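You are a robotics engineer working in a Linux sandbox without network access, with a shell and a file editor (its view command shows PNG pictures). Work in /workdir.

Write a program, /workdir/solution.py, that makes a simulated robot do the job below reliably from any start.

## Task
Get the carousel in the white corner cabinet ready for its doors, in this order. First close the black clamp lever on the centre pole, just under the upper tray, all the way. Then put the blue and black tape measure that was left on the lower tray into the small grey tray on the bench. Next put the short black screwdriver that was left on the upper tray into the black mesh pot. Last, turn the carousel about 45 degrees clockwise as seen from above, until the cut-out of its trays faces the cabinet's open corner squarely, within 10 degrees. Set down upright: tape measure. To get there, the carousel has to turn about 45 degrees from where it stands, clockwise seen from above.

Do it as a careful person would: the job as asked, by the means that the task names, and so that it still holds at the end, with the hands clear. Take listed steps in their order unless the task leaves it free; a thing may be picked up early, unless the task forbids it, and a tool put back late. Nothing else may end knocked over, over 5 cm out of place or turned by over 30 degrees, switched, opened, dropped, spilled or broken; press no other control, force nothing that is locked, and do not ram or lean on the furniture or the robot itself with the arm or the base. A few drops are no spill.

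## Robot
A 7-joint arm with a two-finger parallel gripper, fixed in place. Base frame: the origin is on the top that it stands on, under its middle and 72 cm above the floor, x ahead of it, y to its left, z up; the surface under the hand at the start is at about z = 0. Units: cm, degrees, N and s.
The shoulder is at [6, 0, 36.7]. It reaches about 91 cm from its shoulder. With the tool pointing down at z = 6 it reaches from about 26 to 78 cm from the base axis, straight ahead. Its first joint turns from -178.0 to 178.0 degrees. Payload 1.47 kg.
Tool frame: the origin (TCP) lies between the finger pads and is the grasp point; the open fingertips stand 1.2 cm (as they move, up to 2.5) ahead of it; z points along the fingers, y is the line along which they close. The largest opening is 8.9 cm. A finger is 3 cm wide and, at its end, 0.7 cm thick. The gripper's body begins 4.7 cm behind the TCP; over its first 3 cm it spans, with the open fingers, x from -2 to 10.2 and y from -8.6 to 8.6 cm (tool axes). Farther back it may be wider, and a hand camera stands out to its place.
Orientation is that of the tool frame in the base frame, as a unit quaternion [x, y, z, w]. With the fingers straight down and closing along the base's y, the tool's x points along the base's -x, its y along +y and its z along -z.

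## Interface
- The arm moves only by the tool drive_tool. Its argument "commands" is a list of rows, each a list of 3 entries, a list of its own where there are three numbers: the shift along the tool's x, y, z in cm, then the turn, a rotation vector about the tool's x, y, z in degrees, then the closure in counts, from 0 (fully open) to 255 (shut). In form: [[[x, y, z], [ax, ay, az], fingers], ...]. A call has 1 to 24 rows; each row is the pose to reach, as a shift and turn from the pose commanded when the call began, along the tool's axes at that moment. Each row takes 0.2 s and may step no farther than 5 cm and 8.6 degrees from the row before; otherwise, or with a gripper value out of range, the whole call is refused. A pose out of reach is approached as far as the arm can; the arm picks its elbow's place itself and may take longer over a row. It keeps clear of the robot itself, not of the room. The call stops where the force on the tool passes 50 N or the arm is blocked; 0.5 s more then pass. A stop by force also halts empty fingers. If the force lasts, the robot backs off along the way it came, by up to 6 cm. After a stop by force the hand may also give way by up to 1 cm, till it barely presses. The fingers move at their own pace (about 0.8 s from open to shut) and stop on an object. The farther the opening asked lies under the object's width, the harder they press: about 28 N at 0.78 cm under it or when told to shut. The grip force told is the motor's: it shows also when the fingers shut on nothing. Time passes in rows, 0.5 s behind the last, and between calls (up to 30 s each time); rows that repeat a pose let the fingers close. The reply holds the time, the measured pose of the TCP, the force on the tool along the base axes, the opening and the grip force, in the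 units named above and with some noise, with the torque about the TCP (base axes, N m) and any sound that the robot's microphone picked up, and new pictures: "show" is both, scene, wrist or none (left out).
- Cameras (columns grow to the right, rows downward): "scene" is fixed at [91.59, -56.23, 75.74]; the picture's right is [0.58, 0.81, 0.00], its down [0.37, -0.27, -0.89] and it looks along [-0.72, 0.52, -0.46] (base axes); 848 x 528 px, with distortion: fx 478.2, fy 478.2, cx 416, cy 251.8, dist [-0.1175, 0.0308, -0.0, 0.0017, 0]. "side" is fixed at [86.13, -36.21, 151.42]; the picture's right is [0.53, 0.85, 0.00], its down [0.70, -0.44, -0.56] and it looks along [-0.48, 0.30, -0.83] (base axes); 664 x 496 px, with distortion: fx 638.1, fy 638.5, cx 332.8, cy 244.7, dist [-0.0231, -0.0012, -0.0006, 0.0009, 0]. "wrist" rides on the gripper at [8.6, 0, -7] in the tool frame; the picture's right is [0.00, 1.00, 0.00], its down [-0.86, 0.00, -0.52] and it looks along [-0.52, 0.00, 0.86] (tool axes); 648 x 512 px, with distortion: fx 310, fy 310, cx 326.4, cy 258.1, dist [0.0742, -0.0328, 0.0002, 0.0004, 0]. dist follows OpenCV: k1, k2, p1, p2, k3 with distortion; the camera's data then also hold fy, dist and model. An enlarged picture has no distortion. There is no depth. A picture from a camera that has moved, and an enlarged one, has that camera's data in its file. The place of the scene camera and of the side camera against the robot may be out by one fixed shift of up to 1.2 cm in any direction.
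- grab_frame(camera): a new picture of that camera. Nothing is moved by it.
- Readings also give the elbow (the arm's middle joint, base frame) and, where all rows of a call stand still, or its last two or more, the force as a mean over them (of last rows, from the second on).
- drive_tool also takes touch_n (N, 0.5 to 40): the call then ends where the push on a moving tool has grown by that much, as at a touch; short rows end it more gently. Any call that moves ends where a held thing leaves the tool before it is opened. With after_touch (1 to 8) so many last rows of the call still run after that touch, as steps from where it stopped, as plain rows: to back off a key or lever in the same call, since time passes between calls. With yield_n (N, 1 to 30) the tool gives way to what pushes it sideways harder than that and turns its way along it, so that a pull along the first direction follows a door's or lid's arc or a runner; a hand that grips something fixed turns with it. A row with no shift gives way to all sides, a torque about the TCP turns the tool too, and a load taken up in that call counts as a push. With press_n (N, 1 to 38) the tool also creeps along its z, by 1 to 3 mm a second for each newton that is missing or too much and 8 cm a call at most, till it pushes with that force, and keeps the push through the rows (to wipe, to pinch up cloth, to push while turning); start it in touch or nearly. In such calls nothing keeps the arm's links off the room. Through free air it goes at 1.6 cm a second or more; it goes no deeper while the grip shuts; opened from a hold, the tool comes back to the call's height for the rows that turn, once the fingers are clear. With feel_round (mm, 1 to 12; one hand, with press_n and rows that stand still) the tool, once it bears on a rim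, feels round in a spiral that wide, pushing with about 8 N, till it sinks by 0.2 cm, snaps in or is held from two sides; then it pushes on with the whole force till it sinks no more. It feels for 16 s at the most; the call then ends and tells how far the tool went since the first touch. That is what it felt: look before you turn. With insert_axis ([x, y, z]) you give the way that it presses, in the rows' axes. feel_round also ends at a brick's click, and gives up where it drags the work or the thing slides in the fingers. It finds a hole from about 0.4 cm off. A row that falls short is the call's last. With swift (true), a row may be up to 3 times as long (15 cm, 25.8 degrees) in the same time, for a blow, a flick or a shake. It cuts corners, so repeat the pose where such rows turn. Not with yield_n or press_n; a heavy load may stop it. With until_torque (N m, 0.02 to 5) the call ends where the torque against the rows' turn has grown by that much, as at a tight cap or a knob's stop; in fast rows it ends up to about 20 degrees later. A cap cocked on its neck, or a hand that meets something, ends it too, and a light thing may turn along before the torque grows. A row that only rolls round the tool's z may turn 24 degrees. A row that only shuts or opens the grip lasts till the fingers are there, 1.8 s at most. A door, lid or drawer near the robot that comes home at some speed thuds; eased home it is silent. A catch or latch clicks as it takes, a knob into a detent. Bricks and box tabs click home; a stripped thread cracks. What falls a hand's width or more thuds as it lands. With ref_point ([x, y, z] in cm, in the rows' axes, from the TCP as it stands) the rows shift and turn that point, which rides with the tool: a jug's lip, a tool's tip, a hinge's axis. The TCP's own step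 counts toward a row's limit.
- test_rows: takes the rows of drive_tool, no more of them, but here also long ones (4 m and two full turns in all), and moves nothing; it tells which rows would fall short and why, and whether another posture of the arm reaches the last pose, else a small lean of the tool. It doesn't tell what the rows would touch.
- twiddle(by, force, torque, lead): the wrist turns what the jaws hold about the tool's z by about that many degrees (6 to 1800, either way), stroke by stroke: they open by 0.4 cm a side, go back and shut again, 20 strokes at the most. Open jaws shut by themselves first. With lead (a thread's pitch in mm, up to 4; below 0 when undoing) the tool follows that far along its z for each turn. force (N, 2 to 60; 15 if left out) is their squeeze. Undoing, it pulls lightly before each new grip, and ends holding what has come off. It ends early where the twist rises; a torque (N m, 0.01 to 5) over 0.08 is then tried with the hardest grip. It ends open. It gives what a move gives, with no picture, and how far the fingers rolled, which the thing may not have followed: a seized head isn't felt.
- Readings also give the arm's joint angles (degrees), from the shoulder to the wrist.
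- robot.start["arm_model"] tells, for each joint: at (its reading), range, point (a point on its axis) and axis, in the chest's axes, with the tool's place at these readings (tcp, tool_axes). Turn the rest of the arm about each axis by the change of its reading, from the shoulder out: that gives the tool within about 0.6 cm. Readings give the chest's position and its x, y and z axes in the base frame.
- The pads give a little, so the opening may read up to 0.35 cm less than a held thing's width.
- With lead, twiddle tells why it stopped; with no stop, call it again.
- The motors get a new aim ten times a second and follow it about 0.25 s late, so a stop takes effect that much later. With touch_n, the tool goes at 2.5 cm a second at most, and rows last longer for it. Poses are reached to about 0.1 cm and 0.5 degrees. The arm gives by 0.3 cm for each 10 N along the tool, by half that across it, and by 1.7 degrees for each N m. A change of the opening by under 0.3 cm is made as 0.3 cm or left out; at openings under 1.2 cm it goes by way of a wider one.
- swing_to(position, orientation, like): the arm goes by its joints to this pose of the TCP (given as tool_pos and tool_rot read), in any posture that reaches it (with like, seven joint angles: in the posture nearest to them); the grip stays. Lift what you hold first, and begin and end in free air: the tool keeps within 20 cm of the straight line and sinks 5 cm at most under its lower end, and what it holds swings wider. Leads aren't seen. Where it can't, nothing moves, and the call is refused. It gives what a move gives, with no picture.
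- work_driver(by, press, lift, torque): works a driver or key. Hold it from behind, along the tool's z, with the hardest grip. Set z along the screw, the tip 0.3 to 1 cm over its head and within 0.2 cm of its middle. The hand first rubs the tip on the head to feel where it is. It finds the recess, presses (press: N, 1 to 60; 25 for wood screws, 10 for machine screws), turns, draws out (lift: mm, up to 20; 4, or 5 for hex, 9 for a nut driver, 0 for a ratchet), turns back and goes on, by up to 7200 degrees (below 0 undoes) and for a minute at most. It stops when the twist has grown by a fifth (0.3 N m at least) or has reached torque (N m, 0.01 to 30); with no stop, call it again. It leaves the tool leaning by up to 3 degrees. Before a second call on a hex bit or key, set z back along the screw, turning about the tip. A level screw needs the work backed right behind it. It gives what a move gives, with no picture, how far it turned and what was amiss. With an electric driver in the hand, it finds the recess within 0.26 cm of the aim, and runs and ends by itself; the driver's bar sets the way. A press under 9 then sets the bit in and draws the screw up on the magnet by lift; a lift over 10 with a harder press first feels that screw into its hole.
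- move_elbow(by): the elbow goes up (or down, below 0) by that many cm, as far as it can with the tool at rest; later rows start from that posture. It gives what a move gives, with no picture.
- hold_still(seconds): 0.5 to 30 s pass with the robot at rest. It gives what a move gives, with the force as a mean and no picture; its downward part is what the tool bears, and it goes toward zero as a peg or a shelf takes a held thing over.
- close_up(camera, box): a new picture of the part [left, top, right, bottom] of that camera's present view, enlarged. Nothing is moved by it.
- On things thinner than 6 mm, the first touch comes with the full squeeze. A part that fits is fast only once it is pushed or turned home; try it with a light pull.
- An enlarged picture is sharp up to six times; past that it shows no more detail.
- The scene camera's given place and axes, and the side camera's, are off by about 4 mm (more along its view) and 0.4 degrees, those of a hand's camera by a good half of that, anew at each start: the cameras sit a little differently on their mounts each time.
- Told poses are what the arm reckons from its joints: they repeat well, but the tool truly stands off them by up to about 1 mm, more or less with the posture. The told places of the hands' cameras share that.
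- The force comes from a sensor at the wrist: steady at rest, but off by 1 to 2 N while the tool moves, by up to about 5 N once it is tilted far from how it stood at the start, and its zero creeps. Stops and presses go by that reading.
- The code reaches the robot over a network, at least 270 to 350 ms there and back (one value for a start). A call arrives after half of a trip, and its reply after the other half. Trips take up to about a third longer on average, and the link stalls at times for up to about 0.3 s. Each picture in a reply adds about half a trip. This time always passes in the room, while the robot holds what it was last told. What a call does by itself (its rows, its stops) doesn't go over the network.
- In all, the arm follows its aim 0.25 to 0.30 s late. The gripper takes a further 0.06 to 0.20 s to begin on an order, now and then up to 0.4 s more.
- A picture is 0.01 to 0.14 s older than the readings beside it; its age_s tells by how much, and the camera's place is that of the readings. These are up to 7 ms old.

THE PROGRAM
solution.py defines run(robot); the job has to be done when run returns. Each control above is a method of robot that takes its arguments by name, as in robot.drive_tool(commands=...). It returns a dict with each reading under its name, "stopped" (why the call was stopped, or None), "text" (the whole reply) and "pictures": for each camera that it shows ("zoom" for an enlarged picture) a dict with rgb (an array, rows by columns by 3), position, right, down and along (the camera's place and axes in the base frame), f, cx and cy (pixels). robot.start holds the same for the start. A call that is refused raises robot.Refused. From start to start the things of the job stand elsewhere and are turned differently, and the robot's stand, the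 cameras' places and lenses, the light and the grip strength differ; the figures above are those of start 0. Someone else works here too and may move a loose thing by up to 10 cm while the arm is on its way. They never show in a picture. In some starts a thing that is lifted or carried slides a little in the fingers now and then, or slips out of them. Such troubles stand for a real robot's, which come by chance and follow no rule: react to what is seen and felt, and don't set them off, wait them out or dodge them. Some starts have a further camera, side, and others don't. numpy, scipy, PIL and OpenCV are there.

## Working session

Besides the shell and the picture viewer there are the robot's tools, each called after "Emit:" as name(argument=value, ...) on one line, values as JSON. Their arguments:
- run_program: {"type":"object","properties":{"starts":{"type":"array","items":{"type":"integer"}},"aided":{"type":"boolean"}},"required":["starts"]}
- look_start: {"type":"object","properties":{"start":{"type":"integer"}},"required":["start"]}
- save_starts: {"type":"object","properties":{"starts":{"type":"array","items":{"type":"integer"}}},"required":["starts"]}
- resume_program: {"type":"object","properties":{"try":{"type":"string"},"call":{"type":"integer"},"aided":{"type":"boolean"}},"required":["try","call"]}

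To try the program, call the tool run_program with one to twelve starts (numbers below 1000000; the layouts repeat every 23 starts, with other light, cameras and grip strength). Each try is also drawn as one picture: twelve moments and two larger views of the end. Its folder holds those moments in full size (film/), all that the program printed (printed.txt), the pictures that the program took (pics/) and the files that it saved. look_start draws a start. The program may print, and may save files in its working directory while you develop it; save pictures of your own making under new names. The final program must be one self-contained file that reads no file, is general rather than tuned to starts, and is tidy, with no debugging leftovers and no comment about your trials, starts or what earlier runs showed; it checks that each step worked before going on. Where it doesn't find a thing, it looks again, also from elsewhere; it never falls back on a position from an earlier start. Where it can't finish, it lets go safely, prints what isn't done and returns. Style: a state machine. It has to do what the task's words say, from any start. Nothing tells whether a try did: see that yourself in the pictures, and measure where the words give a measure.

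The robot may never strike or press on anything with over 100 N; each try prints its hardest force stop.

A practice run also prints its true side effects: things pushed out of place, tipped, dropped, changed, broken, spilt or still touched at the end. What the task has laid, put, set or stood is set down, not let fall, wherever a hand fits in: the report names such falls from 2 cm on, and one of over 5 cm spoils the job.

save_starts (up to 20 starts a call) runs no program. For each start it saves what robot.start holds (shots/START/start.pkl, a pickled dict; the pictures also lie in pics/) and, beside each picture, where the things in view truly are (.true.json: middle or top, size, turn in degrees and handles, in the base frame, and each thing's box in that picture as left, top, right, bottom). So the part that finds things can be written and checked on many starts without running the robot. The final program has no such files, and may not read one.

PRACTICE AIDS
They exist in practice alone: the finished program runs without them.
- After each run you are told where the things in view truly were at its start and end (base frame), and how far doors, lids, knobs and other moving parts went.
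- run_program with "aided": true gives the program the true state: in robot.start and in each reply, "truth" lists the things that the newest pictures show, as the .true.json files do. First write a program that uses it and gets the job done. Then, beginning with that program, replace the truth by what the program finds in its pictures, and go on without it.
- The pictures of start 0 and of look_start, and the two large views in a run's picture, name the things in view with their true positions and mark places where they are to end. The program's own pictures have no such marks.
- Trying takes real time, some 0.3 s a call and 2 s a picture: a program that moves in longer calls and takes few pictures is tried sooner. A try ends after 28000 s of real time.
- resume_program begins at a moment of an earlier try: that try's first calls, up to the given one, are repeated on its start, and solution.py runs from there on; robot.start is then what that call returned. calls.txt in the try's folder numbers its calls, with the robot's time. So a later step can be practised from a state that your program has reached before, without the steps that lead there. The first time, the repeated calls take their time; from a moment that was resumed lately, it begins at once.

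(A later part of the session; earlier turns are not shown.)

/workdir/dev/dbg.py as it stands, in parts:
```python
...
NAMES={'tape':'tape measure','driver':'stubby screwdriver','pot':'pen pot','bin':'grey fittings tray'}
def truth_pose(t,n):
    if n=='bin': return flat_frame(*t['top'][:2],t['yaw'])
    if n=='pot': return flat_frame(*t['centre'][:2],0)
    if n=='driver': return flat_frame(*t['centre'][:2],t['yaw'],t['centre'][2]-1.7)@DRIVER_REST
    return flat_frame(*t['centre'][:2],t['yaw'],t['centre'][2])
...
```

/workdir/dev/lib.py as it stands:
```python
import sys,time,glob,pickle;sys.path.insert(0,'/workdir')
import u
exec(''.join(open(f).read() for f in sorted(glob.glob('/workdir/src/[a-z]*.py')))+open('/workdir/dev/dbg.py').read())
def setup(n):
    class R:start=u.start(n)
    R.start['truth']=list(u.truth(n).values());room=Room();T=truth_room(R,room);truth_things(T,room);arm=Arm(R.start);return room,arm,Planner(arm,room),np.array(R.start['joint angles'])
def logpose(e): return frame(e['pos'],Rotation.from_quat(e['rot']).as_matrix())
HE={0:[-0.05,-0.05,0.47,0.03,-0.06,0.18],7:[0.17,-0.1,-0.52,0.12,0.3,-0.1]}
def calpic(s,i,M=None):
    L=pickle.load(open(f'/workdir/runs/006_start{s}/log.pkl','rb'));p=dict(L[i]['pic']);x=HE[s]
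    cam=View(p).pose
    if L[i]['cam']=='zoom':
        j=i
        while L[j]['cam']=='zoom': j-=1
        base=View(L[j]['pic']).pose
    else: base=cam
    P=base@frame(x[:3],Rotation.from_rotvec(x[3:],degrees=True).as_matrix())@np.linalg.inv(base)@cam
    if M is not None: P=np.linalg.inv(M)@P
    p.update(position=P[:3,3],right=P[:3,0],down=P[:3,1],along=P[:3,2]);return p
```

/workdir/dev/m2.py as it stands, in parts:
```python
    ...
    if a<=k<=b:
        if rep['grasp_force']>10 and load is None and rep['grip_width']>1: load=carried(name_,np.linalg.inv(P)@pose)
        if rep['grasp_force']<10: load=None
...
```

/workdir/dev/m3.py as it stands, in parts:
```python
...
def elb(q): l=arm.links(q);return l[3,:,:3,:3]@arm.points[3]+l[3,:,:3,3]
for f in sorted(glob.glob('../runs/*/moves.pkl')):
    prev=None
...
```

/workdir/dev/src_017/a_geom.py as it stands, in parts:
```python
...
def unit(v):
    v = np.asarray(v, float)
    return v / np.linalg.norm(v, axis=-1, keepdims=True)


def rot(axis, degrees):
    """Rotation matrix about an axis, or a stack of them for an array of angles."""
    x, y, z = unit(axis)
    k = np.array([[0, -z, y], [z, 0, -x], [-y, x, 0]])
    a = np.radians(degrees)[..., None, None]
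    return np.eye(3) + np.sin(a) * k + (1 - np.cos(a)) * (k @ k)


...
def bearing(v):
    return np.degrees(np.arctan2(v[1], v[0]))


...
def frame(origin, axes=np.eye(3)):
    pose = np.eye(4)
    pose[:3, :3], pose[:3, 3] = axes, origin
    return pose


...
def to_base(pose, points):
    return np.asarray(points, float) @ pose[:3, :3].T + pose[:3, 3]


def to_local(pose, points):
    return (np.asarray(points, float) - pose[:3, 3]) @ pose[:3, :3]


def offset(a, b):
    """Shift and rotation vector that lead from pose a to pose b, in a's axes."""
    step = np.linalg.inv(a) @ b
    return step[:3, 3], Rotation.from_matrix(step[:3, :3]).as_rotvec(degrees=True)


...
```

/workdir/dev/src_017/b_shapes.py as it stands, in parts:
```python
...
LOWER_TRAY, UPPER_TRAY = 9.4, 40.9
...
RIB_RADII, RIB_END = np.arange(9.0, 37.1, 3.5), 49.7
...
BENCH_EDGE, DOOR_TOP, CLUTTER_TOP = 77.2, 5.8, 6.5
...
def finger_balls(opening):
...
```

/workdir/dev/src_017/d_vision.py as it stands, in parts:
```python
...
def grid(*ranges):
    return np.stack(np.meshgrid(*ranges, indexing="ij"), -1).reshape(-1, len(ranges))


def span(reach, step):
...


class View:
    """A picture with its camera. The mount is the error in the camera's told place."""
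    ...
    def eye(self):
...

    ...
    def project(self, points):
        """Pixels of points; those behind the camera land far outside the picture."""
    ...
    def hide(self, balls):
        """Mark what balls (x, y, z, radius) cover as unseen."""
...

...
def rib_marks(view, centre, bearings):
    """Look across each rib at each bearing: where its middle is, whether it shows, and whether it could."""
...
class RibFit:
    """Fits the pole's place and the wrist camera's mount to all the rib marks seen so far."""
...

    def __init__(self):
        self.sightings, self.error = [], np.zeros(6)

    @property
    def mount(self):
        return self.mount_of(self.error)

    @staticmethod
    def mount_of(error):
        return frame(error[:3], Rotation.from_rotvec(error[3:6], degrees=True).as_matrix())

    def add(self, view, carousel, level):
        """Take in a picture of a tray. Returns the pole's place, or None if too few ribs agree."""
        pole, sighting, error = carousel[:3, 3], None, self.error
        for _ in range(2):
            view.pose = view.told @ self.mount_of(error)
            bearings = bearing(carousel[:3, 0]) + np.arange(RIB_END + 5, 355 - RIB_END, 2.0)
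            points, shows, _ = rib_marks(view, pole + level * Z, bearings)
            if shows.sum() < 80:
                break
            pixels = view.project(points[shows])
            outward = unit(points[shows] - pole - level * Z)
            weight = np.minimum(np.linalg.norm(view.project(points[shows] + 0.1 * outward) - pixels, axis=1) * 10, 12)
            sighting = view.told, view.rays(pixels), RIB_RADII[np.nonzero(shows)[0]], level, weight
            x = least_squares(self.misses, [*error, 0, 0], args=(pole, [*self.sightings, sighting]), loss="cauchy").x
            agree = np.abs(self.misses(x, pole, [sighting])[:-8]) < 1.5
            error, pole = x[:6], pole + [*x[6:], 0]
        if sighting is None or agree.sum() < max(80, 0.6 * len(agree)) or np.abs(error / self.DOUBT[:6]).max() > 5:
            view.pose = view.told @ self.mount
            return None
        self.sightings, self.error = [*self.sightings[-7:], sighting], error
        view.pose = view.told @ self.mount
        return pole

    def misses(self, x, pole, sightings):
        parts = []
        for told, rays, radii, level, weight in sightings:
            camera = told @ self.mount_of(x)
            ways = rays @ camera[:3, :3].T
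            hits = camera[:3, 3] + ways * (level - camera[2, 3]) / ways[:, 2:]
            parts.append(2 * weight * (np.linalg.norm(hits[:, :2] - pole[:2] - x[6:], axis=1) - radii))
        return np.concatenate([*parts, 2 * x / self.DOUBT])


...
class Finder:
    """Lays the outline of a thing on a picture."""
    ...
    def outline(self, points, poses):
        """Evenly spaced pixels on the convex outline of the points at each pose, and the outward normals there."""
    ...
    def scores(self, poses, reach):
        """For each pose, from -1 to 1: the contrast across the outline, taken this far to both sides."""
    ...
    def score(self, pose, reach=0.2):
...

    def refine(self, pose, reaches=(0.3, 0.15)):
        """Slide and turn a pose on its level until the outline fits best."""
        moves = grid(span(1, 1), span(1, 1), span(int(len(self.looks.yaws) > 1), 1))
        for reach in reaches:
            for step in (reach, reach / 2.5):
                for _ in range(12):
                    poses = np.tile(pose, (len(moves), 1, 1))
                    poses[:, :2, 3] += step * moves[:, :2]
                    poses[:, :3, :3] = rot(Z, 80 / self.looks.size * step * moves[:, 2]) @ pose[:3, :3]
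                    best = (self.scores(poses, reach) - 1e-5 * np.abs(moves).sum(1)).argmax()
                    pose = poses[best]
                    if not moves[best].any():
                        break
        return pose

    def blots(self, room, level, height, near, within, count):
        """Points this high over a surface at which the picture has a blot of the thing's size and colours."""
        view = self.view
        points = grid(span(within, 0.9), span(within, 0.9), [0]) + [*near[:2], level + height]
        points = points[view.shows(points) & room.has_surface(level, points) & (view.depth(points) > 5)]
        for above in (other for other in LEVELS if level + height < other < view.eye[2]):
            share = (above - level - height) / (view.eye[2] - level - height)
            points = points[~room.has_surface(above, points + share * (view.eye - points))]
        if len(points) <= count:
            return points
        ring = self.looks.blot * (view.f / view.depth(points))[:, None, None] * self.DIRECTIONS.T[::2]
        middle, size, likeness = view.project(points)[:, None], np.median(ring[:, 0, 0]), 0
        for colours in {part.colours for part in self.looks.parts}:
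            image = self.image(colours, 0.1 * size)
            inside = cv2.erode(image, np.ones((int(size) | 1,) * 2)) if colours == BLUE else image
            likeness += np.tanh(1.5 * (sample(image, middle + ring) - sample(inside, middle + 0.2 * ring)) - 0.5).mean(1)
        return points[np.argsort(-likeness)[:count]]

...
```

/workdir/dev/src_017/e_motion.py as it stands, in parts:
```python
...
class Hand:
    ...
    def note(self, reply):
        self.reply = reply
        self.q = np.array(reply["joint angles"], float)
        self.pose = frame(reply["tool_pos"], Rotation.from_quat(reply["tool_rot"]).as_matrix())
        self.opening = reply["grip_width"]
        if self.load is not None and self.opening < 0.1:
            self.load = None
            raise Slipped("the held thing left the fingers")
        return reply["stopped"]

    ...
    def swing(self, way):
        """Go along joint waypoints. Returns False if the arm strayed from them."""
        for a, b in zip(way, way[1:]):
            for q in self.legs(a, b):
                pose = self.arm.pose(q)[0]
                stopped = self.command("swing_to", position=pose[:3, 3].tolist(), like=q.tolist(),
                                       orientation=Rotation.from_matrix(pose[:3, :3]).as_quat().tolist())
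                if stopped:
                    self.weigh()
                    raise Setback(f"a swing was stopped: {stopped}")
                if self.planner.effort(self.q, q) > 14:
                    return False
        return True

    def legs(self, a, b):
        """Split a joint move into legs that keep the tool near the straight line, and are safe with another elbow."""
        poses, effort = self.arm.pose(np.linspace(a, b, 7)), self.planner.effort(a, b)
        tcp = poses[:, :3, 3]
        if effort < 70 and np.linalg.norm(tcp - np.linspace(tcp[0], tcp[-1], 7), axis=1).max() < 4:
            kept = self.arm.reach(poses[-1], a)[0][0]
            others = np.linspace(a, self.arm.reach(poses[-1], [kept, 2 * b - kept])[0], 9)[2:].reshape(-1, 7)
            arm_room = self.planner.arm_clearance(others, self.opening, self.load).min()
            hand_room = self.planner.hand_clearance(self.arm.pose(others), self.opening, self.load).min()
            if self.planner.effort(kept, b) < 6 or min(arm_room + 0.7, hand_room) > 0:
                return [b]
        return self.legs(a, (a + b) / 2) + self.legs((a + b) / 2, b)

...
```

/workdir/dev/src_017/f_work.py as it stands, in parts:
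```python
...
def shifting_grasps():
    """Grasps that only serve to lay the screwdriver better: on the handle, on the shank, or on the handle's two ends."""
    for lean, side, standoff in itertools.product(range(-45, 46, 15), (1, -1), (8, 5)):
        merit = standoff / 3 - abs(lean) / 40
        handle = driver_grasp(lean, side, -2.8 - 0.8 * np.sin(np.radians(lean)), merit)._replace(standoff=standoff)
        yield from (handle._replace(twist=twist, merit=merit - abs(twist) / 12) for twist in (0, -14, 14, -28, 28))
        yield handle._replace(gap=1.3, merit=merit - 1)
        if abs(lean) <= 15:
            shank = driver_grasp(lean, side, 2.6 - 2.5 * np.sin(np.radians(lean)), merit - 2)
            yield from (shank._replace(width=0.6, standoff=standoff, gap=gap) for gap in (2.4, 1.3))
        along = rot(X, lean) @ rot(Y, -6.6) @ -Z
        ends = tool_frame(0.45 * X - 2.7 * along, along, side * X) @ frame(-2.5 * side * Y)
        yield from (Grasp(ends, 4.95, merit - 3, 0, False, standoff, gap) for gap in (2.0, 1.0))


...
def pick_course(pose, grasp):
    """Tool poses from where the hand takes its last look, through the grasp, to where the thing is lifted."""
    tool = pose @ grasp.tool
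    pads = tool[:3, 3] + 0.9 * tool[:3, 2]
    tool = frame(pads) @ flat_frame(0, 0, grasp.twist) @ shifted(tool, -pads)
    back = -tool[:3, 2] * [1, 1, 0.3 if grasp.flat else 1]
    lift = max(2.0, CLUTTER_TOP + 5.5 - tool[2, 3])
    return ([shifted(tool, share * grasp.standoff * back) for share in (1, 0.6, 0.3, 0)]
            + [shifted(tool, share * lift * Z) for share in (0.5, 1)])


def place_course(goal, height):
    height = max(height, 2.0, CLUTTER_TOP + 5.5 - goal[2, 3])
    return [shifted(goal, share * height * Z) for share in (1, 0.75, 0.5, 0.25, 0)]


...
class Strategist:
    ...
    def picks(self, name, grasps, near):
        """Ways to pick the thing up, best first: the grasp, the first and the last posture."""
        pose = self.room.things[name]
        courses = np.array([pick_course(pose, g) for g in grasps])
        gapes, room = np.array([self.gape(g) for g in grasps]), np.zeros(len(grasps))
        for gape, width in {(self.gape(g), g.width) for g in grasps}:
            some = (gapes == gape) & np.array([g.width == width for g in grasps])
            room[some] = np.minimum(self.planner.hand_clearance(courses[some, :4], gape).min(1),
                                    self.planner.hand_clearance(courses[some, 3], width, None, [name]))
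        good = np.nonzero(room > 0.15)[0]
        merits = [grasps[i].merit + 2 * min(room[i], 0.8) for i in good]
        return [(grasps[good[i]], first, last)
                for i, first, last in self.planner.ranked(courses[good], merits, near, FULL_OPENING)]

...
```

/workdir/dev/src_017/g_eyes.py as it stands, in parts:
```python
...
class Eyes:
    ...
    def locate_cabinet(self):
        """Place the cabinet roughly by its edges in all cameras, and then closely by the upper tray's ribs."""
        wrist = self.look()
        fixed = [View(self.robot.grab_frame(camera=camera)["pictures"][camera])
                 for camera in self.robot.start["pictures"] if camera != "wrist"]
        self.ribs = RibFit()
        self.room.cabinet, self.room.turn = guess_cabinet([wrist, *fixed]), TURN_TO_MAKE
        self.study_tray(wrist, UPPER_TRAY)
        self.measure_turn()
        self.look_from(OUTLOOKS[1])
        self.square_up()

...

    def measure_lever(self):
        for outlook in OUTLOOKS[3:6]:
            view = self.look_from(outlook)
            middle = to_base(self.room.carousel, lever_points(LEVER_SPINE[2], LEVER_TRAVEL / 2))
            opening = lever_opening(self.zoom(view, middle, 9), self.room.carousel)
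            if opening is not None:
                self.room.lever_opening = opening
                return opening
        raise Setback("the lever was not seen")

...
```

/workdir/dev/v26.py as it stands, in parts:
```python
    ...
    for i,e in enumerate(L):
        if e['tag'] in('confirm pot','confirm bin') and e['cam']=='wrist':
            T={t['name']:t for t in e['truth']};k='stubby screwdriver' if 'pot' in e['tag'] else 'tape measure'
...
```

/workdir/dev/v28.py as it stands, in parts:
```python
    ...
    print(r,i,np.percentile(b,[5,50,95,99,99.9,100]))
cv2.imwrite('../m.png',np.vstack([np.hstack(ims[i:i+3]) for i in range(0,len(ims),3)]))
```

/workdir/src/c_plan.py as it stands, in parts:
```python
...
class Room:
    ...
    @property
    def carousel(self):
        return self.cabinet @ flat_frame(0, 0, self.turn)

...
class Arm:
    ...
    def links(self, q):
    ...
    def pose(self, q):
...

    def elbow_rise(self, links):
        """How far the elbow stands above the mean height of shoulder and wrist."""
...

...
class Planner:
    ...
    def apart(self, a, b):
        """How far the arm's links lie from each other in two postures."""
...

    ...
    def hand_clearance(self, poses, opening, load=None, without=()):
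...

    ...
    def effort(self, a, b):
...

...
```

```bash
cd /workdir; python - <<'E'
p='src/e_motion.py';s=open(p).read()
s=s.replace('''                if self.planner.effort(self.q, q) > 14:
''','''                if self.planner.apart(self.q, q) > 3 or self.planner.effort(self.q, q) > 30:
''')
s=s.replace('''        poses, effort = self.arm.pose(np.linspace(a, b, 7)), self.planner.effort(a, b)
        tcp = poses[:, :3, 3]
        if effort < 70 and np.linalg.norm(tcp - np.linspace(tcp[0], tcp[-1], 7), axis=1).max() < 4:
''','''        links = self.arm.links(np.linspace(a, b, 7))
        poses, rise = links[6] @ self.arm.tool, self.arm.elbow_rise(links)
        bow = np.linalg.norm(poses[:, :3, 3] - np.linspace(*poses[[0, -1], :3, 3], 7), axis=1).max()
        if self.planner.effort(a, b) < 70 and bow < 4 and rise[0] - rise[-1] < max(3, rise[-1] - 4):
''')
open(p,'w').write(s)
p='src/f_work.py';s=open(p).read()
s=s.replace('''    lift = max(2.0, CLUTTER_TOP + 5.5 - tool[2, 3])
''','''    lift = max(3.2, CLUTTER_TOP + 6.5 - tool[2, 3])
''')
s=s.replace('''    height = max(height, 2.0, CLUTTER_TOP + 5.5 - goal[2, 3])
''','''    height = max(height, 3.2, CLUTTER_TOP + 6.5 - goal[2, 3])
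''')
s=s.replace('''        yield from (handle._replace(twist=twist, merit=merit - abs(twist) / 12) for twist in (0, -14, 14, -28, 28))
        yield handle._replace(gap=1.3, merit=merit - 1)
''','''        yield from (handle, handle._replace(gap=1.3, merit=merit - 1))
''')
s=s.replace('''            room[some] = np.minimum(self.planner.hand_clearance(courses[some, :4], gape).min(1),
                                    self.planner.hand_clearance(courses[some, 3], width, None, [name]))
''','''            room[some] = np.minimum(self.planner.hand_clearance(courses[some, :4], gape).min(1),
                                    self.planner.hand_clearance(courses[some, 3:], width, None, [name]).min(1))
''')
open(p,'w').write(s)
E
cd dev; time OMP_NUM_THREADS=1 python g8.py tape driver | cut -c1-170
```

```text
 0 tape (34 -0) yaw -142 | w3 tw0 lean 45 cam+1 gap 1.1 -> tool 45 gap 2.51 tip 3.7 3.0s
 1 tape (34 -1) yaw -152 | w3 tw0 lean 45 cam+1 gap 1.1 -> tool 45 gap 0.99 tip 3.7 2.4s
 2 tape (15 -3) yaw   12 | w3 tw0 lean 68 cam+1 gap 1.1 -> tool 68 gap 0.25 tip 3.6 4.3s
 3 tape (32 -13) yaw  164 | w3 tw22 lean 52 cam-1 gap 1.1 -> tool 52 gap 0.61 tip 3.7 10.4s
 4 tape (24 -11) yaw -101 | w3 tw0 lean 60 cam+1 gap 1.1 -> tool 60 gap 0.41 tip 3.7 5.9s
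 5 tape (30 -15) yaw   29 | w3 tw0 lean 52 cam+1 gap 0.6 -> tool 52 gap 1.36 tip 3.7 8.5s
 6 tape (23 -4) yaw  -42 | w7 tw0 lean 60 cam+1 gap 0.3 -> tool 60 gap 0.50 tip 3.6 13.3s
 7 tape (16 1) yaw  170 | w3 tw0 lean 60 cam+1 gap 0.4 -> tool 60 gap 1.01 tip 3.7 5.3s
 8 tape (21 -11) yaw   36 | w3 tw0 lean 60 cam+1 gap 1.1 -> tool 60 gap 0.41 tip 3.6 5.2s
 9 tape (26 -3) yaw -179 | w3 tw0 lean 52 cam+1 gap 1.1 -> tool 52 gap 1.01 tip 3.6 6.5s
10 tape (22 -5) yaw  104 | w7 tw0 lean 60 cam+1 gap 0.8 -> tool 60 gap 0.50 tip 3.6 11.4s
11 tape (33 -7) yaw  135 | w3 tw0 lean 60 cam+1 gap 1.1 -> tool 60 gap 0.41 tip 3.6 6.6s
12 tape (13 -7) yaw  -92 | w3 tw11 lean 52 cam+1 gap 0.7 -> tool 52 gap 1.26 tip 3.7 12.5s
13 tape (31 -7) yaw   78 | w3 tw-11 lean 52 cam+1 gap 1.1 -> tool 52 gap 1.04 tip 3.6 6.5s
14 tape (26 -7) yaw -108 | w3 tw-22 lean 60 cam+1 gap 1.0 -> tool 60 gap 0.41 tip 3.7 9.8s
15 tape (29 2) yaw  162 | w3 tw11 lean 52 cam+1 gap 0.6 -> tool 52 gap 2.09 tip 3.7 4.7s
16 tape (17 -12) yaw -154 | w3 tw0 lean 60 cam+1 gap 1.1 -> tool 60 gap 0.41 tip 3.7 4.6s
17 tape (20 -10) yaw  180 | w3 tw11 lean 60 cam+1 gap 1.2 -> tool 60 gap 1.00 tip 3.7 5.5s
18 tape (28 -3) yaw  138 | w7 tw0 lean 52 cam+1 gap 0.8 -> tool 52 gap 1.02 tip 3.7 7.1s
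19 tape (31 -1) yaw   24 | w3 tw0 lean 45 cam+1 gap 0.8 -> tool 45 gap 0.99 tip 3.7 4.9s
20 tape (12 -4) yaw -120 | w3 tw-11 lean 60 cam+1 gap 0.9 -> tool 60 gap 1.19 tip 3.7 9.5s
21 tape (20 -10) yaw   29 | w3 tw0 lean 60 cam+1 gap 1.1 -> tool 60 gap 0.66 tip 3.6 4.0s
22 tape (26 -15) yaw  101 | w3 tw-11 lean 60 cam+1 gap 1.1 -> tool 60 gap 0.66 tip 3.6 7.9s
 0 driver (24 -8) yaw  -51 | w4 tw0 lean 30 cam+1 gap 0.9 -> tool 30 STAGED| w4 tw0 lean 16 cam-1 gap 1.0 -> tool 57 gap 0.60 tip 2.1 20.9s
 1 driver (21 -13) yaw  152 | w4 tw0 lean 15 cam-1 gap 0.7 -> tool 15 STAGED| w4 tw0 lean 24 cam+1 gap 1.0 -> tool 49 gap 0.64 tip 2.1 8.8s
 2 driver (26 -1) yaw   32 | w4 tw0 lean 30 cam+1 gap 0.9 -> tool 30 STAGED| w4 tw0 lean 24 cam+1 gap 1.0 -> tool 59 gap 0.62 tip 2.1 13.9s
 3 driver (18 -2) yaw  160 | w4 tw0 lean 32 cam-1 gap 0.9 -> tool 41 gap 0.59 tip 2.1 4.1s
 4 driver (16 -9) yaw -166 | w4 tw0 lean 32 cam+1 gap 0.9 -> tool 61 gap 0.71 tip 2.6 3.2s
 5 driver (34 -4) yaw  -59 | w4 tw0 lean 40 cam+1 gap 0.4 -> tool 43 gap 0.84 tip 2.6 4.5s
 6 driver (17 -2) yaw -146 | w4 tw0 lean 32 cam+1 gap 0.9 -> tool 51 gap 0.58 tip 2.1 3.1s
 7 driver (12 -11) yaw -129 | w4 tw0 lean 40 cam+1 gap 0.9 -> tool 43 gap 0.84 tip 2.6 3.7s
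 8 driver (29 -3) yaw   87 | w4 tw0 lean 16 cam-1 gap 1.0 -> tool 57 gap 0.68 tip 2.1 3.9s
 9 driver (27 -0) yaw  -56 | w4 tw0 lean 30 cam-1 gap 0.9 -> tool 30 STAGED| w4 tw0 lean 32 cam+1 gap 0.9 -> tool 51 gap 0.58 tip 2.1 9.2s
10 driver (16 2) yaw   66 | w4 tw0 lean 30 cam+1 gap 0.4 -> tool 30 STAGED| w4 tw0 lean 16 cam-1 gap 1.0 -> tool 57 gap 0.68 tip 2.1 14.1s
11 driver (27 -10) yaw  106 | w4 tw0 lean 45 cam+1 gap 0.9 -> tool 45 STAGED| w4 tw0 lean 8 cam+1 gap 1.0 -> tool 65 gap 0.66 tip 2.1 7.8s
12 driver (26 -15) yaw -103 | w4 tw0 lean 40 cam+1 gap 0.9 -> tool 43 gap 0.84 tip 2.6 2.9s
13 driver (25 -10) yaw -129 | w4 tw0 lean 32 cam+1 gap 0.9 -> tool 61 gap 0.71 tip 2.6 3.0s
14 driver (19 -11) yaw  -35 | w4 tw0 lean 30 cam-1 gap 0.9 -> tool 30 STAGED| w4 tw0 lean 16 cam-1 gap 1.0 -> tool 57 gap 0.68 tip 2.1 13.9s
15 driver (35 -1) yaw  -63 | w4 tw0 lean 0 cam+1 gap 0.9 -> tool 73 gap 0.79 tip 2.6 3.2s
16 driver (27 -12) yaw -115 | w4 tw0 lean 24 cam+1 gap 1.0 -> tool 49 gap 0.64 tip 2.1 2.8s
17 driver (22 4) yaw   55 | w4 tw0 lean 30 cam+1 gap 0.4 -> tool 30 STAGED| w4 tw0 lean 24 cam+1 gap 1.0 -> tool 49 gap 0.64 tip 2.1 11.9s
18 driver (28 -13) yaw -100 | w4 tw0 lean 40 cam+1 gap 0.9 -> tool 43 gap 0.84 tip 2.6 3.4s
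19 driver (18 -1) yaw -145 | w4 tw0 lean 32 cam+1 gap 0.9 -> tool 51 gap 0.58 tip 2.1 2.8s
20 driver (13 -14) yaw -152 | w4 tw0 lean 40 cam+1 gap 0.9 -> tool 43 gap 0.82 tip 2.6 2.5s
21 driver (17 -6) yaw -138 | w4 tw0 lean 32 cam+1 gap 0.9 -> tool 51 gap 0.58 tip 2.1 2.2s
22 driver (21 -5) yaw   37 | w4 tw0 lean 30 cam+1 gap 0.9 -> tool 30 STAGED| w4 tw0 lean 16 cam-1 gap 1.0 -> tool 57 gap 0.68 tip 2.1 13.2s
real	2m46.662s
user	5m10.924s
sys	0m2.578s
```

```bash
cd /workdir; python - <<'E'
p='src/d_vision.py';s=open(p).read()
old=s[s.index('    def refine(self, pose, reaches=(0.3, 0.15)):'):s.index('    def blots(self')]
new='''    @staticmethod
    def moved(pose, moves, axes):
        """The pose after each move: two shifts in the plane of the axes, and a turn in it."""
        poses = np.tile(pose, (len(moves), 1, 1))
        poses[:, :3, 3] += moves[:, :2] @ axes[:, :2].T
        poses[:, :3, :3] = rot(axes[:, 2], moves[:, 2]) @ pose[:3, :3]
        return poses

    def refine(self, pose, reaches=(0.3, 0.15), axes=np.eye(3)):
        """Slide and turn a pose in a plane, by default on its level, until the outline fits best."""
        moves = grid(span(1, 1), span(1, 1), 80 / self.looks.size * span(int(len(self.looks.yaws) > 1), 1))
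        for reach in reaches:
            for step in (reach, reach / 2.5):
                for _ in range(12):
                    poses = self.moved(pose, step * moves, axes)
                    best = (self.scores(poses, reach) - 1e-5 * moves.any(1)).argmax()
                    pose = poses[best]
                    if not moves[best].any():
                        break
        return pose

    def between_fingers(self, pose, tool):
        """The pose that fits best after a held thing has slid and turned between the fingers."""
        axes = tool[:3, [2, 0, 1]]
        moves = grid(span(3.5, 0.5), span(3.5, 0.5), span(120, 10))
        poses = self.moved(pose, moves, axes)
        best = np.argsort(np.abs(moves) @ [0.01, 0.01, 0.0005] - self.scores(poses, 0.3))[:12]
        return max((self.refine(p, (0.2, 0.1), axes) for p in [pose, *poses[best]]), key=self.score)

'''
s=s.replace(old,new);open(p,'w').write(s)
E
cat > dev/v29.py <<'E'
from lib import *
np.set_printoptions(precision=1,suppress=True,linewidth=200)
tiles=[]
for r in sorted(glob.glob('../runs/01[3-7]_start*')+glob.glob('../runs/02*')):
    try: L=pickle.load(open(r+'/log.pkl','rb'));M=pickle.load(open(r+'/moves.pkl','rb'))
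    except Exception: continue
    for i,e in enumerate(L):
        if e['cam']!='wrist' or not e['tag'].startswith(('peek','confirm bin','confirm pot')) or 'w' not in e or not e['truth']: continue
        name='tape' if 'bin' in e['tag'] else 'driver'
        if name!=sys.argv[1]: continue
        T={t['name']:t for t in e['truth']}
        if NAMES[name] not in T: continue
        prev=[x for x in L[:i] if x['tag']=='confirm '+name][-1];P=truth_pose({t['name']:t for t in prev['truth']}[NAMES[name]],name)
        rep=next(m[3] for m in M if m[0]>prev['n'] and m[3]['grasp_force']>10);tool=frame(rep['tool_pos'],Rotation.from_quat(rep['tool_rot']).as_matrix())
        G=np.linalg.inv(tool)@P
        k=np.abs(G[1,:3]).argmax();a=G[:3,k]*np.sign(G[1,k]);ax=np.cross(a,Y)
        R=Rotation.from_rotvec(unit(ax)*np.arcsin(np.linalg.norm(ax))).as_matrix();G=frame(0.9*Z)@frame(0*Z,R)@frame(-0.9*Z)@G;G[1,3]=0
        tool=logpose(e);v=View(e['pic']);B=finger_balls(e['w']);v.hide(np.column_stack([to_base(tool,B[:,:3]),B[:,3]+0.35]))
        F=Finder(name,v);t0=time.time();nom=tool@G;fit=F.between_fingers(nom,tool);near=F.refine(nom,(0.15,),tool[:3,[2,0,1]])
        c=lambda P:to_local(tool,to_base(P,[0,0,0] if name=='tape' else [0,0,0.37]))
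        tr=to_local(tool,T[NAMES[name]]['centre'])
        print(r[8:],i,e['tag'][:7],'w%.1f'%e['w'],'nom %.2f near %.2f fit %.2f'%(F.score(nom),F.score(near),F.score(fit)),'true slide',tr-c(nom),'fit slide',c(fit)-c(nom),'turn %.0f'%np.linalg.norm(offset(nom,fit)[1]),'%.1fs'%(time.time()-t0))
        im=np.ascontiguousarray(e['pic']['rgb'][...,::-1])
        for P,col in ((nom,(0,0,255)),(fit,(0,255,0))):
            for part in F.looks.parts:
                for p in F.outline(part.points,P[None])[0][0]: cv2.circle(im,tuple(int(x) for x in p),2,col,-1)
        cv2.putText(im,'%s %d'%(r[8:],i),(5,25),0,0.8,(0,255,255),2);tiles.append(cv2.resize(im,(389,307)))
tiles=tiles[-20:]
while len(tiles)%4: tiles.append(tiles[0]*0)
cv2.imwrite('../m.png',np.vstack([np.hstack(tiles[i:i+4]) for i in range(0,len(tiles),4)]))
E
cd dev; OMP_NUM_THREADS=1 python v29.py tape
```

```text
013_start0 21 confirm w3.2 nom 0.04 near 0.13 fit 0.42 true slide [-2.4 -0.  -8.2] fit slide [-1.   0.  -2.3] turn 91 1.2s
013_start4 21 confirm w3.2 nom -0.03 near 0.04 fit 0.49 true slide [-3.3  0.  -9.7] fit slide [-0.8 -0.  -3.9] turn 107 1.0s
016_start1 21 confirm w3.2 nom 0.04 near 0.28 fit 0.51 true slide [ 1.3  0.1 -0.5] fit slide [ 1.3 -0.   0.1] turn 46 1.2s
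016_start10 21 confirm w7.2 nom -0.13 near 0.18 fit 0.40 true slide [-5.   0.  -2.4] fit slide [-3.1  0.  -2.4] turn 6 0.9s
016_start12 21 confirm w3.2 nom -0.13 near 0.05 fit 0.40 true slide [-7.4 -0.  -7.1] fit slide [-2.6 -0.  -3.2] turn 106 1.1s
016_start12 31 confirm w3.2 nom -0.01 near 0.04 fit 0.65 true slide [-3.6  0.  -3.5] fit slide [-3.7  0.  -3.2] turn 1 0.9s
016_start12 47 confirm w3.2 nom 0.02 near 0.04 fit 0.64 true slide [-3.4 -0.  -3.5] fit slide [-3.5 -0.  -3.1] turn 2 0.9s
016_start12 64 confirm w3.2 nom -0.02 near 0.02 fit 0.63 true slide [-3.7  0.  -3.5] fit slide [-3.7  0.  -3.1] turn 1 1.1s
016_start2 24 confirm w3.2 nom 0.08 near 0.09 fit 0.29 true slide [-6.9 -0.  -8.2] fit slide [ 2. -0.  2.] turn 69 1.0s
016_start3 21 confirm w7.2 nom -0.00 near 0.02 fit 0.25 true slide [-8.1  0.1 -7.4] fit slide [-3.8  0.  -3.4] turn 110 1.2s
016_start5 29 confirm w3.2 nom 0.01 near 0.03 fit 0.14 true slide [-8.5 -0.  -7.9] fit slide [3.8 0.  0.8] turn 45 1.4s
017_start12 21 peek bi w7.2 nom 0.20 near 0.73 fit 0.72 true slide [-0.   0.1  0.2] fit slide [-0.  0.  1.] turn 3 1.1s
017_start12 22 confirm w7.2 nom 0.36 near 0.73 fit 0.71 true slide [-0.1  0.1  0.1] fit slide [ 0.2 -0.   0.8] turn 3 0.8s
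017_start13 21 peek bi w3.2 nom 0.32 near 0.56 fit 0.55 true slide [0. 0. 0.] fit slide [ 0.5 -0.  -0.5] turn 2 1.0s
017_start13 22 confirm w3.2 nom 0.39 near 0.72 fit 0.72 true slide [ 0.  -0.  -0.1] fit slide [ 0.3 -0.  -0.5] turn 1 0.8s
017_start14 20 peek bi w3.2 nom 0.25 near 0.38 fit 0.55 true slide [-0.3  0.1  0.1] fit slide [ 0.1 -0.   0.3] turn 12 0.8s
017_start14 21 confirm w3.2 nom 0.48 near 0.67 fit 0.68 true slide [-0.3  0.   0.1] fit slide [-0.4  0.   0.4] turn 4 1.0s
017_start2 21 peek bi w3.2 nom 0.29 near 0.50 fit 0.54 true slide [ 0.1  0.  -0. ] fit slide [ 0.5 -0.   0.4] turn 11 0.8s
017_start2 22 confirm w3.2 nom 0.67 near 0.67 fit 0.67 true slide [ 0.  -0.1 -0. ] fit slide [-0.  0. -0.] turn 1 0.9s
017_start3 27 peek bi w7.2 nom -0.02 near 0.09 fit 0.93 true slide [0.7 0.1 0.8] fit slide [1.1 0.  0.7] turn 1 1.0s
017_start3 28 confirm w7.2 nom 0.07 near 0.88 fit 0.83 true slide [ 0.7 -0.1  0.8] fit slide [ 0.6 -0.   1. ] turn 0 0.9s
017_start4 21 peek bi w3.2 nom -0.01 near 0.00 fit 0.55 true slide [2.5 0.2 1.5] fit slide [ 3.7 -0.   0.2] turn 99 1.0s
017_start4 22 confirm w3.2 nom 0.00 near 0.01 fit 0.77 true slide [2.5 0.  1.5] fit slide [ 2.3 -0.   1.4] turn 94 0.9s
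017_start6 21 peek bi w7.2 nom 0.52 near 0.81 fit 0.81 true slide [ 0.2 -0.1  0. ] fit slide [ 0.4  0.  -0.4] turn 3 0.9s
017_start6 22 confirm w7.2 nom 0.67 near 0.91 fit 0.92 true slide [ 0.1 -0.  -0. ] fit slide [ 0.2 -0.  -0.3] turn 3 0.8s
017_start8 21 peek bi w3.2 nom 0.29 near 0.53 fit 0.57 true slide [-0. -0.  0.] fit slide [ 0.4 -0.  -0.6] turn 12 1.1s
017_start8 22 confirm w3.2 nom 0.38 near 0.62 fit 0.63 true slide [-0.  -0.  -0.1] fit slide [ 0.4  0.  -0.2] turn 3 0.8s
```

```bash
cd /workdir/dev; sed -i "s#'../runs/01\[3-7\]_start\*'#'../runs/017_start*'#" v29.py; OMP_NUM_THREADS=1 python v29.py driver
```

```text
017_start13 29 peek po w3.6 nom 0.49 near 0.57 fit 0.59 true slide [ 0. -0. -0.] fit slide [ 0.7 -0.   0.4] turn 14 0.5s
017_start13 30 confirm w3.6 nom 0.60 near 0.65 fit 0.69 true slide [ 0.1 -0.   0.1] fit slide [0.8 0.  0.3] turn 15 0.5s
017_start2 33 peek po w3.6 nom 0.35 near 0.41 fit 0.52 true slide [0.1 0.  0. ] fit slide [-3.4 -0.  -2.4] turn 10 0.5s
017_start2 34 confirm w3.6 nom 0.45 near 0.56 fit 0.60 true slide [ 0.1 -0.   0.1] fit slide [ 0.3 -0.   0.3] turn 9 0.5s
017_start3 35 peek po w3.6 nom 0.60 near 0.66 fit 0.69 true slide [-0.1 -0.3 -0. ] fit slide [ 1.  -0.   1.7] turn 32 0.4s
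017_start3 36 confirm w3.6 nom 0.68 near 0.79 fit 0.79 true slide [-0.1 -0.3  0. ] fit slide [ 0.7 -0.   0.5] turn 13 0.4s
017_start6 33 peek po w3.6 nom 0.43 near 0.58 fit 0.61 true slide [-0.  -0.1  0.1] fit slide [-0.6  0.   0.2] turn 17 0.5s
017_start6 34 confirm w3.6 nom 0.63 near 0.65 fit 0.71 true slide [-0.1 -0.1  0.1] fit slide [-0.5  0.   0.7] turn 8 0.5s
017_start8 29 peek po w3.6 nom 0.12 near 0.23 fit 0.44 true slide [ 0.1 -0.   0. ] fit slide [-2.   0.   2.3] turn 69 0.6s
017_start8 30 confirm w3.6 nom 0.39 near 0.51 fit 0.60 true slide [-0.  -0.2  0.1] fit slide [-0.2  0.   0.5] turn 8 0.4s
```

View /workdir/m.png

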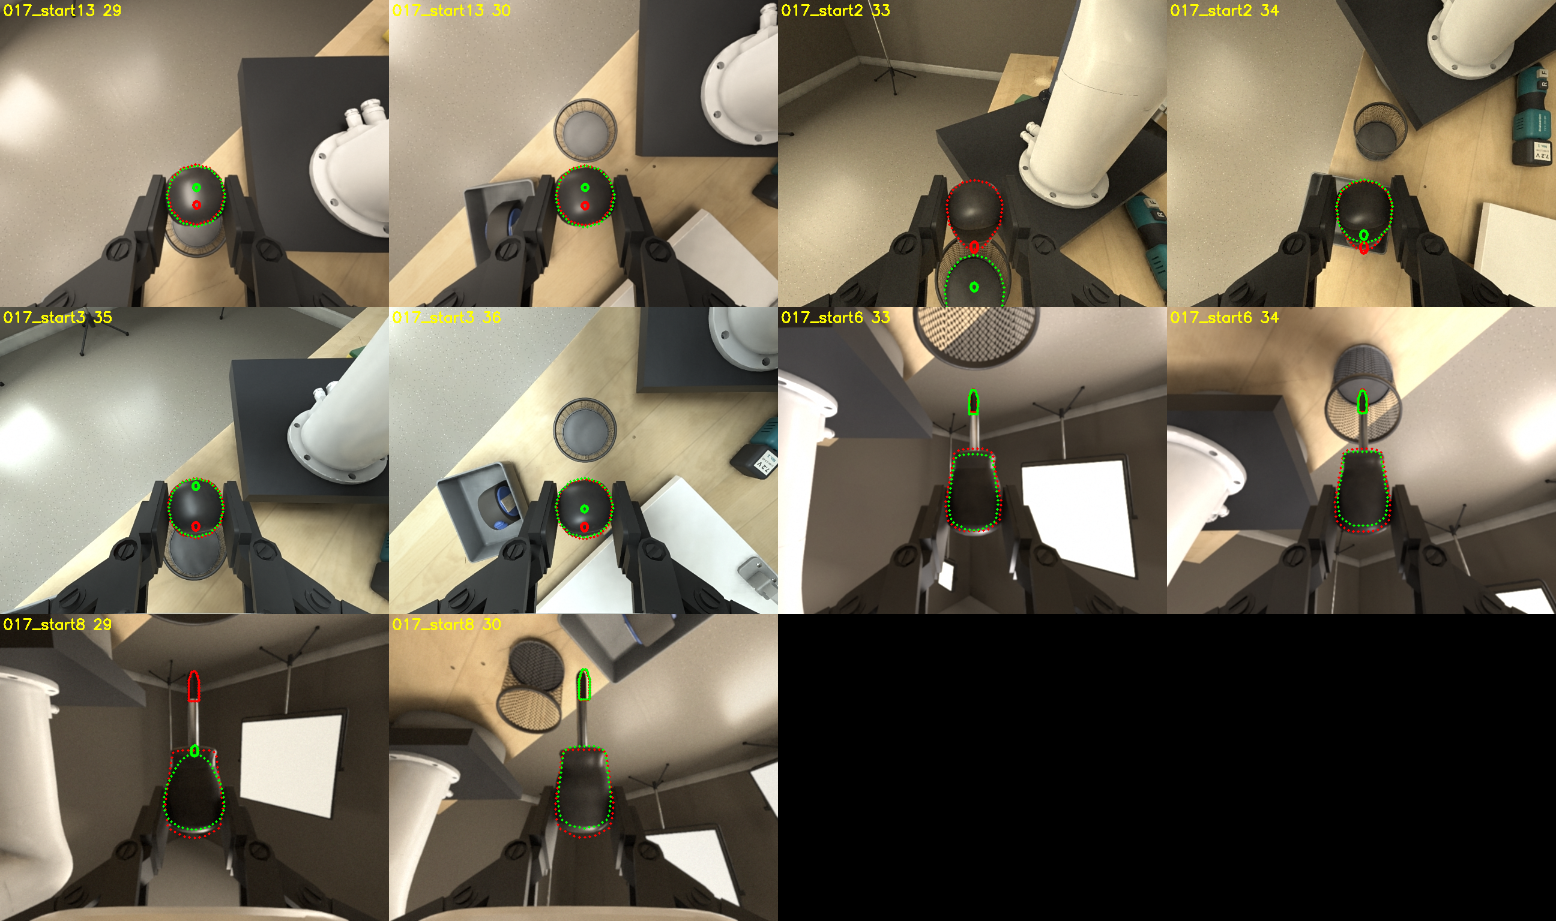

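```bash
cd /workdir/dev; cat > /tmp/a.py <<'E'
import sys;sys.path.insert(0,'/workdir/dev')
from lib import *
tiles=[]
for r in sorted(glob.glob('../runs/017_start*')):
    L=pickle.load(open(r+'/log.pkl','rb'));n=int(r.split('start')[1]);room,arm,pl,q0=setup(n%23);o=r[8:]+' '
    for i,e in enumerate(L[:45]):
        if e['cam']!='wrist' or not e['tag'].startswith(('find tape','measure_lever','find driver','measure_turn')): continue
        T={t['name']:t for t in e['truth']}
        if 'carousel' not in T: continue
        room.turn=T['carousel']['now'];v=View(e['pic']);tool=logpose(e);B=finger_balls(e['w']);v.hide(np.column_stack([to_base(tool,B[:,:3]),B[:,3]+0.35]))
        level=LOWER_TRAY if v.eye[2]<40 else UPPER_TRAY
        R=RibFit();pole=R.add(v,room.carousel,level)
        if pole is None: o+='| %d %s NOPOLE'%(i,'LU'[level>20]);continue
        cab=frame(pole,room.cabinet[:3,:3]);bearings = np.arange(-130, 130, 0.5);centre = to_base(cab, level * Z)
        points, shows, could = rib_marks(v, centre, bearings + bearing(cab[:3, 0]))
        shows &= np.abs(np.linalg.norm(points - centre, axis=-1) - RIB_RADII[:, None]) < 0.25
        votes = (shows - 0.5 * could)[2:].sum(0);turns = room.turn + span(60, 0.25)
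        fit = (np.abs(bearings - turns[:, None]) > RIB_END) @ votes;best = fit.argmax();rivals = np.abs(turns - turns[best]) > 4
        m=fit[best]-fit[rivals].max();o+='| %d %s %.1f m%.0f '%(i,'LU'[level>20],turns[best]-room.turn,m)
        if m<=6:
            im=np.ascontiguousarray(e['pic']['rgb'][...,::-1])
            for P,c in ((points[could&~shows],(0,0,255)),(points[shows],(0,255,0))):
                for p in v.project(P): cv2.circle(im,tuple(int(x) for x in p),1,c,-1)
            tiles.append(im)
    print(o)
tiles=tiles[:4]
while len(tiles)%2: tiles.append(tiles[0]*0)
if tiles: cv2.imwrite('../m.png',np.vstack([np.hstack(tiles[i:i+2]) for i in range(0,len(tiles),2)]))
E
OMP_NUM_THREADS=1 python /tmp/a.py
```

```text
017_start12 | 5 U 0.0 m49 | 11 L 0.0 m28 | 13 L 0.0 m28 | 14 L -0.8 m22 | 16 L -0.2 m25 | 18 L -0.2 m26 | 26 U -25.8 m0 | 29 U -25.8 m0 | 31 U -25.8 m0 | 34 U -25.8 m0 | 36 U -25.8 m0 | 39 U -25.8 m0 | 41 U -25.8 m0 | 44 U -25.8 m0 
017_start13 | 5 U -0.5 m48 | 11 L -0.5 m33 | 13 L -0.5 m33 | 14 L -0.8 m16 | 16 L -0.2 m35 | 18 L -0.2 m34 | 26 U 0.2 m44 
017_start14 | 5 U -0.5 m51 | 11 L 0.0 m20 | 13 L -0.5 m20 | 15 L -0.5 m38 | 17 L -0.5 m38 | 25 U -0.5 m46 | 28 U -0.5 m34 | 31 U -0.5 m30 | 34 U -0.5 m47 | 37 U -0.5 m47 | 40 U -0.5 m46 | 43 U -0.5 m46 
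017_start2 | 5 U 0.0 m36 | 11 L 0.0 m20 | 13 L 0.0 m20 | 14 L -0.2 m14 | 16 L -0.2 m28 | 18 L -0.2 m26 | 26 U -0.2 m36 | 29 U -0.2 m34 
017_start3 | 5 U 0.0 m34 | 11 L -0.5 m28 | 13 L -0.5 m28 | 14 L -0.8 m22 | 16 L -0.5 m28 | 18 L -0.5 m29 | 21 L 0.2 m24 | 24 L 0.0 m24 | 32 U -0.5 m24 
017_start4 | 5 U 0.0 m50 | 11 L 0.0 m30 | 13 L 0.0 m29 | 14 L -0.8 m22 | 16 L -0.2 m25 | 18 L -0.2 m24 | 35 L NOPOLE| 38 L NOPOLE| 41 U NOPOLE| 44 U NOPOLE
017_start6 | 5 U 0.0 m41 | 11 L 0.0 m22 | 13 L 0.0 m22 | 14 L -0.8 m14 | 16 L 0.2 m30 | 18 L 0.2 m32 | 30 U -0.2 m22 
017_start8 | 5 U 0.0 m42 | 11 L -0.5 m36 | 13 L -0.5 m37 | 14 L -0.8 m26 | 16 L -0.2 m34 | 18 L -0.2 m34 | 26 U -0.2 m26 
```

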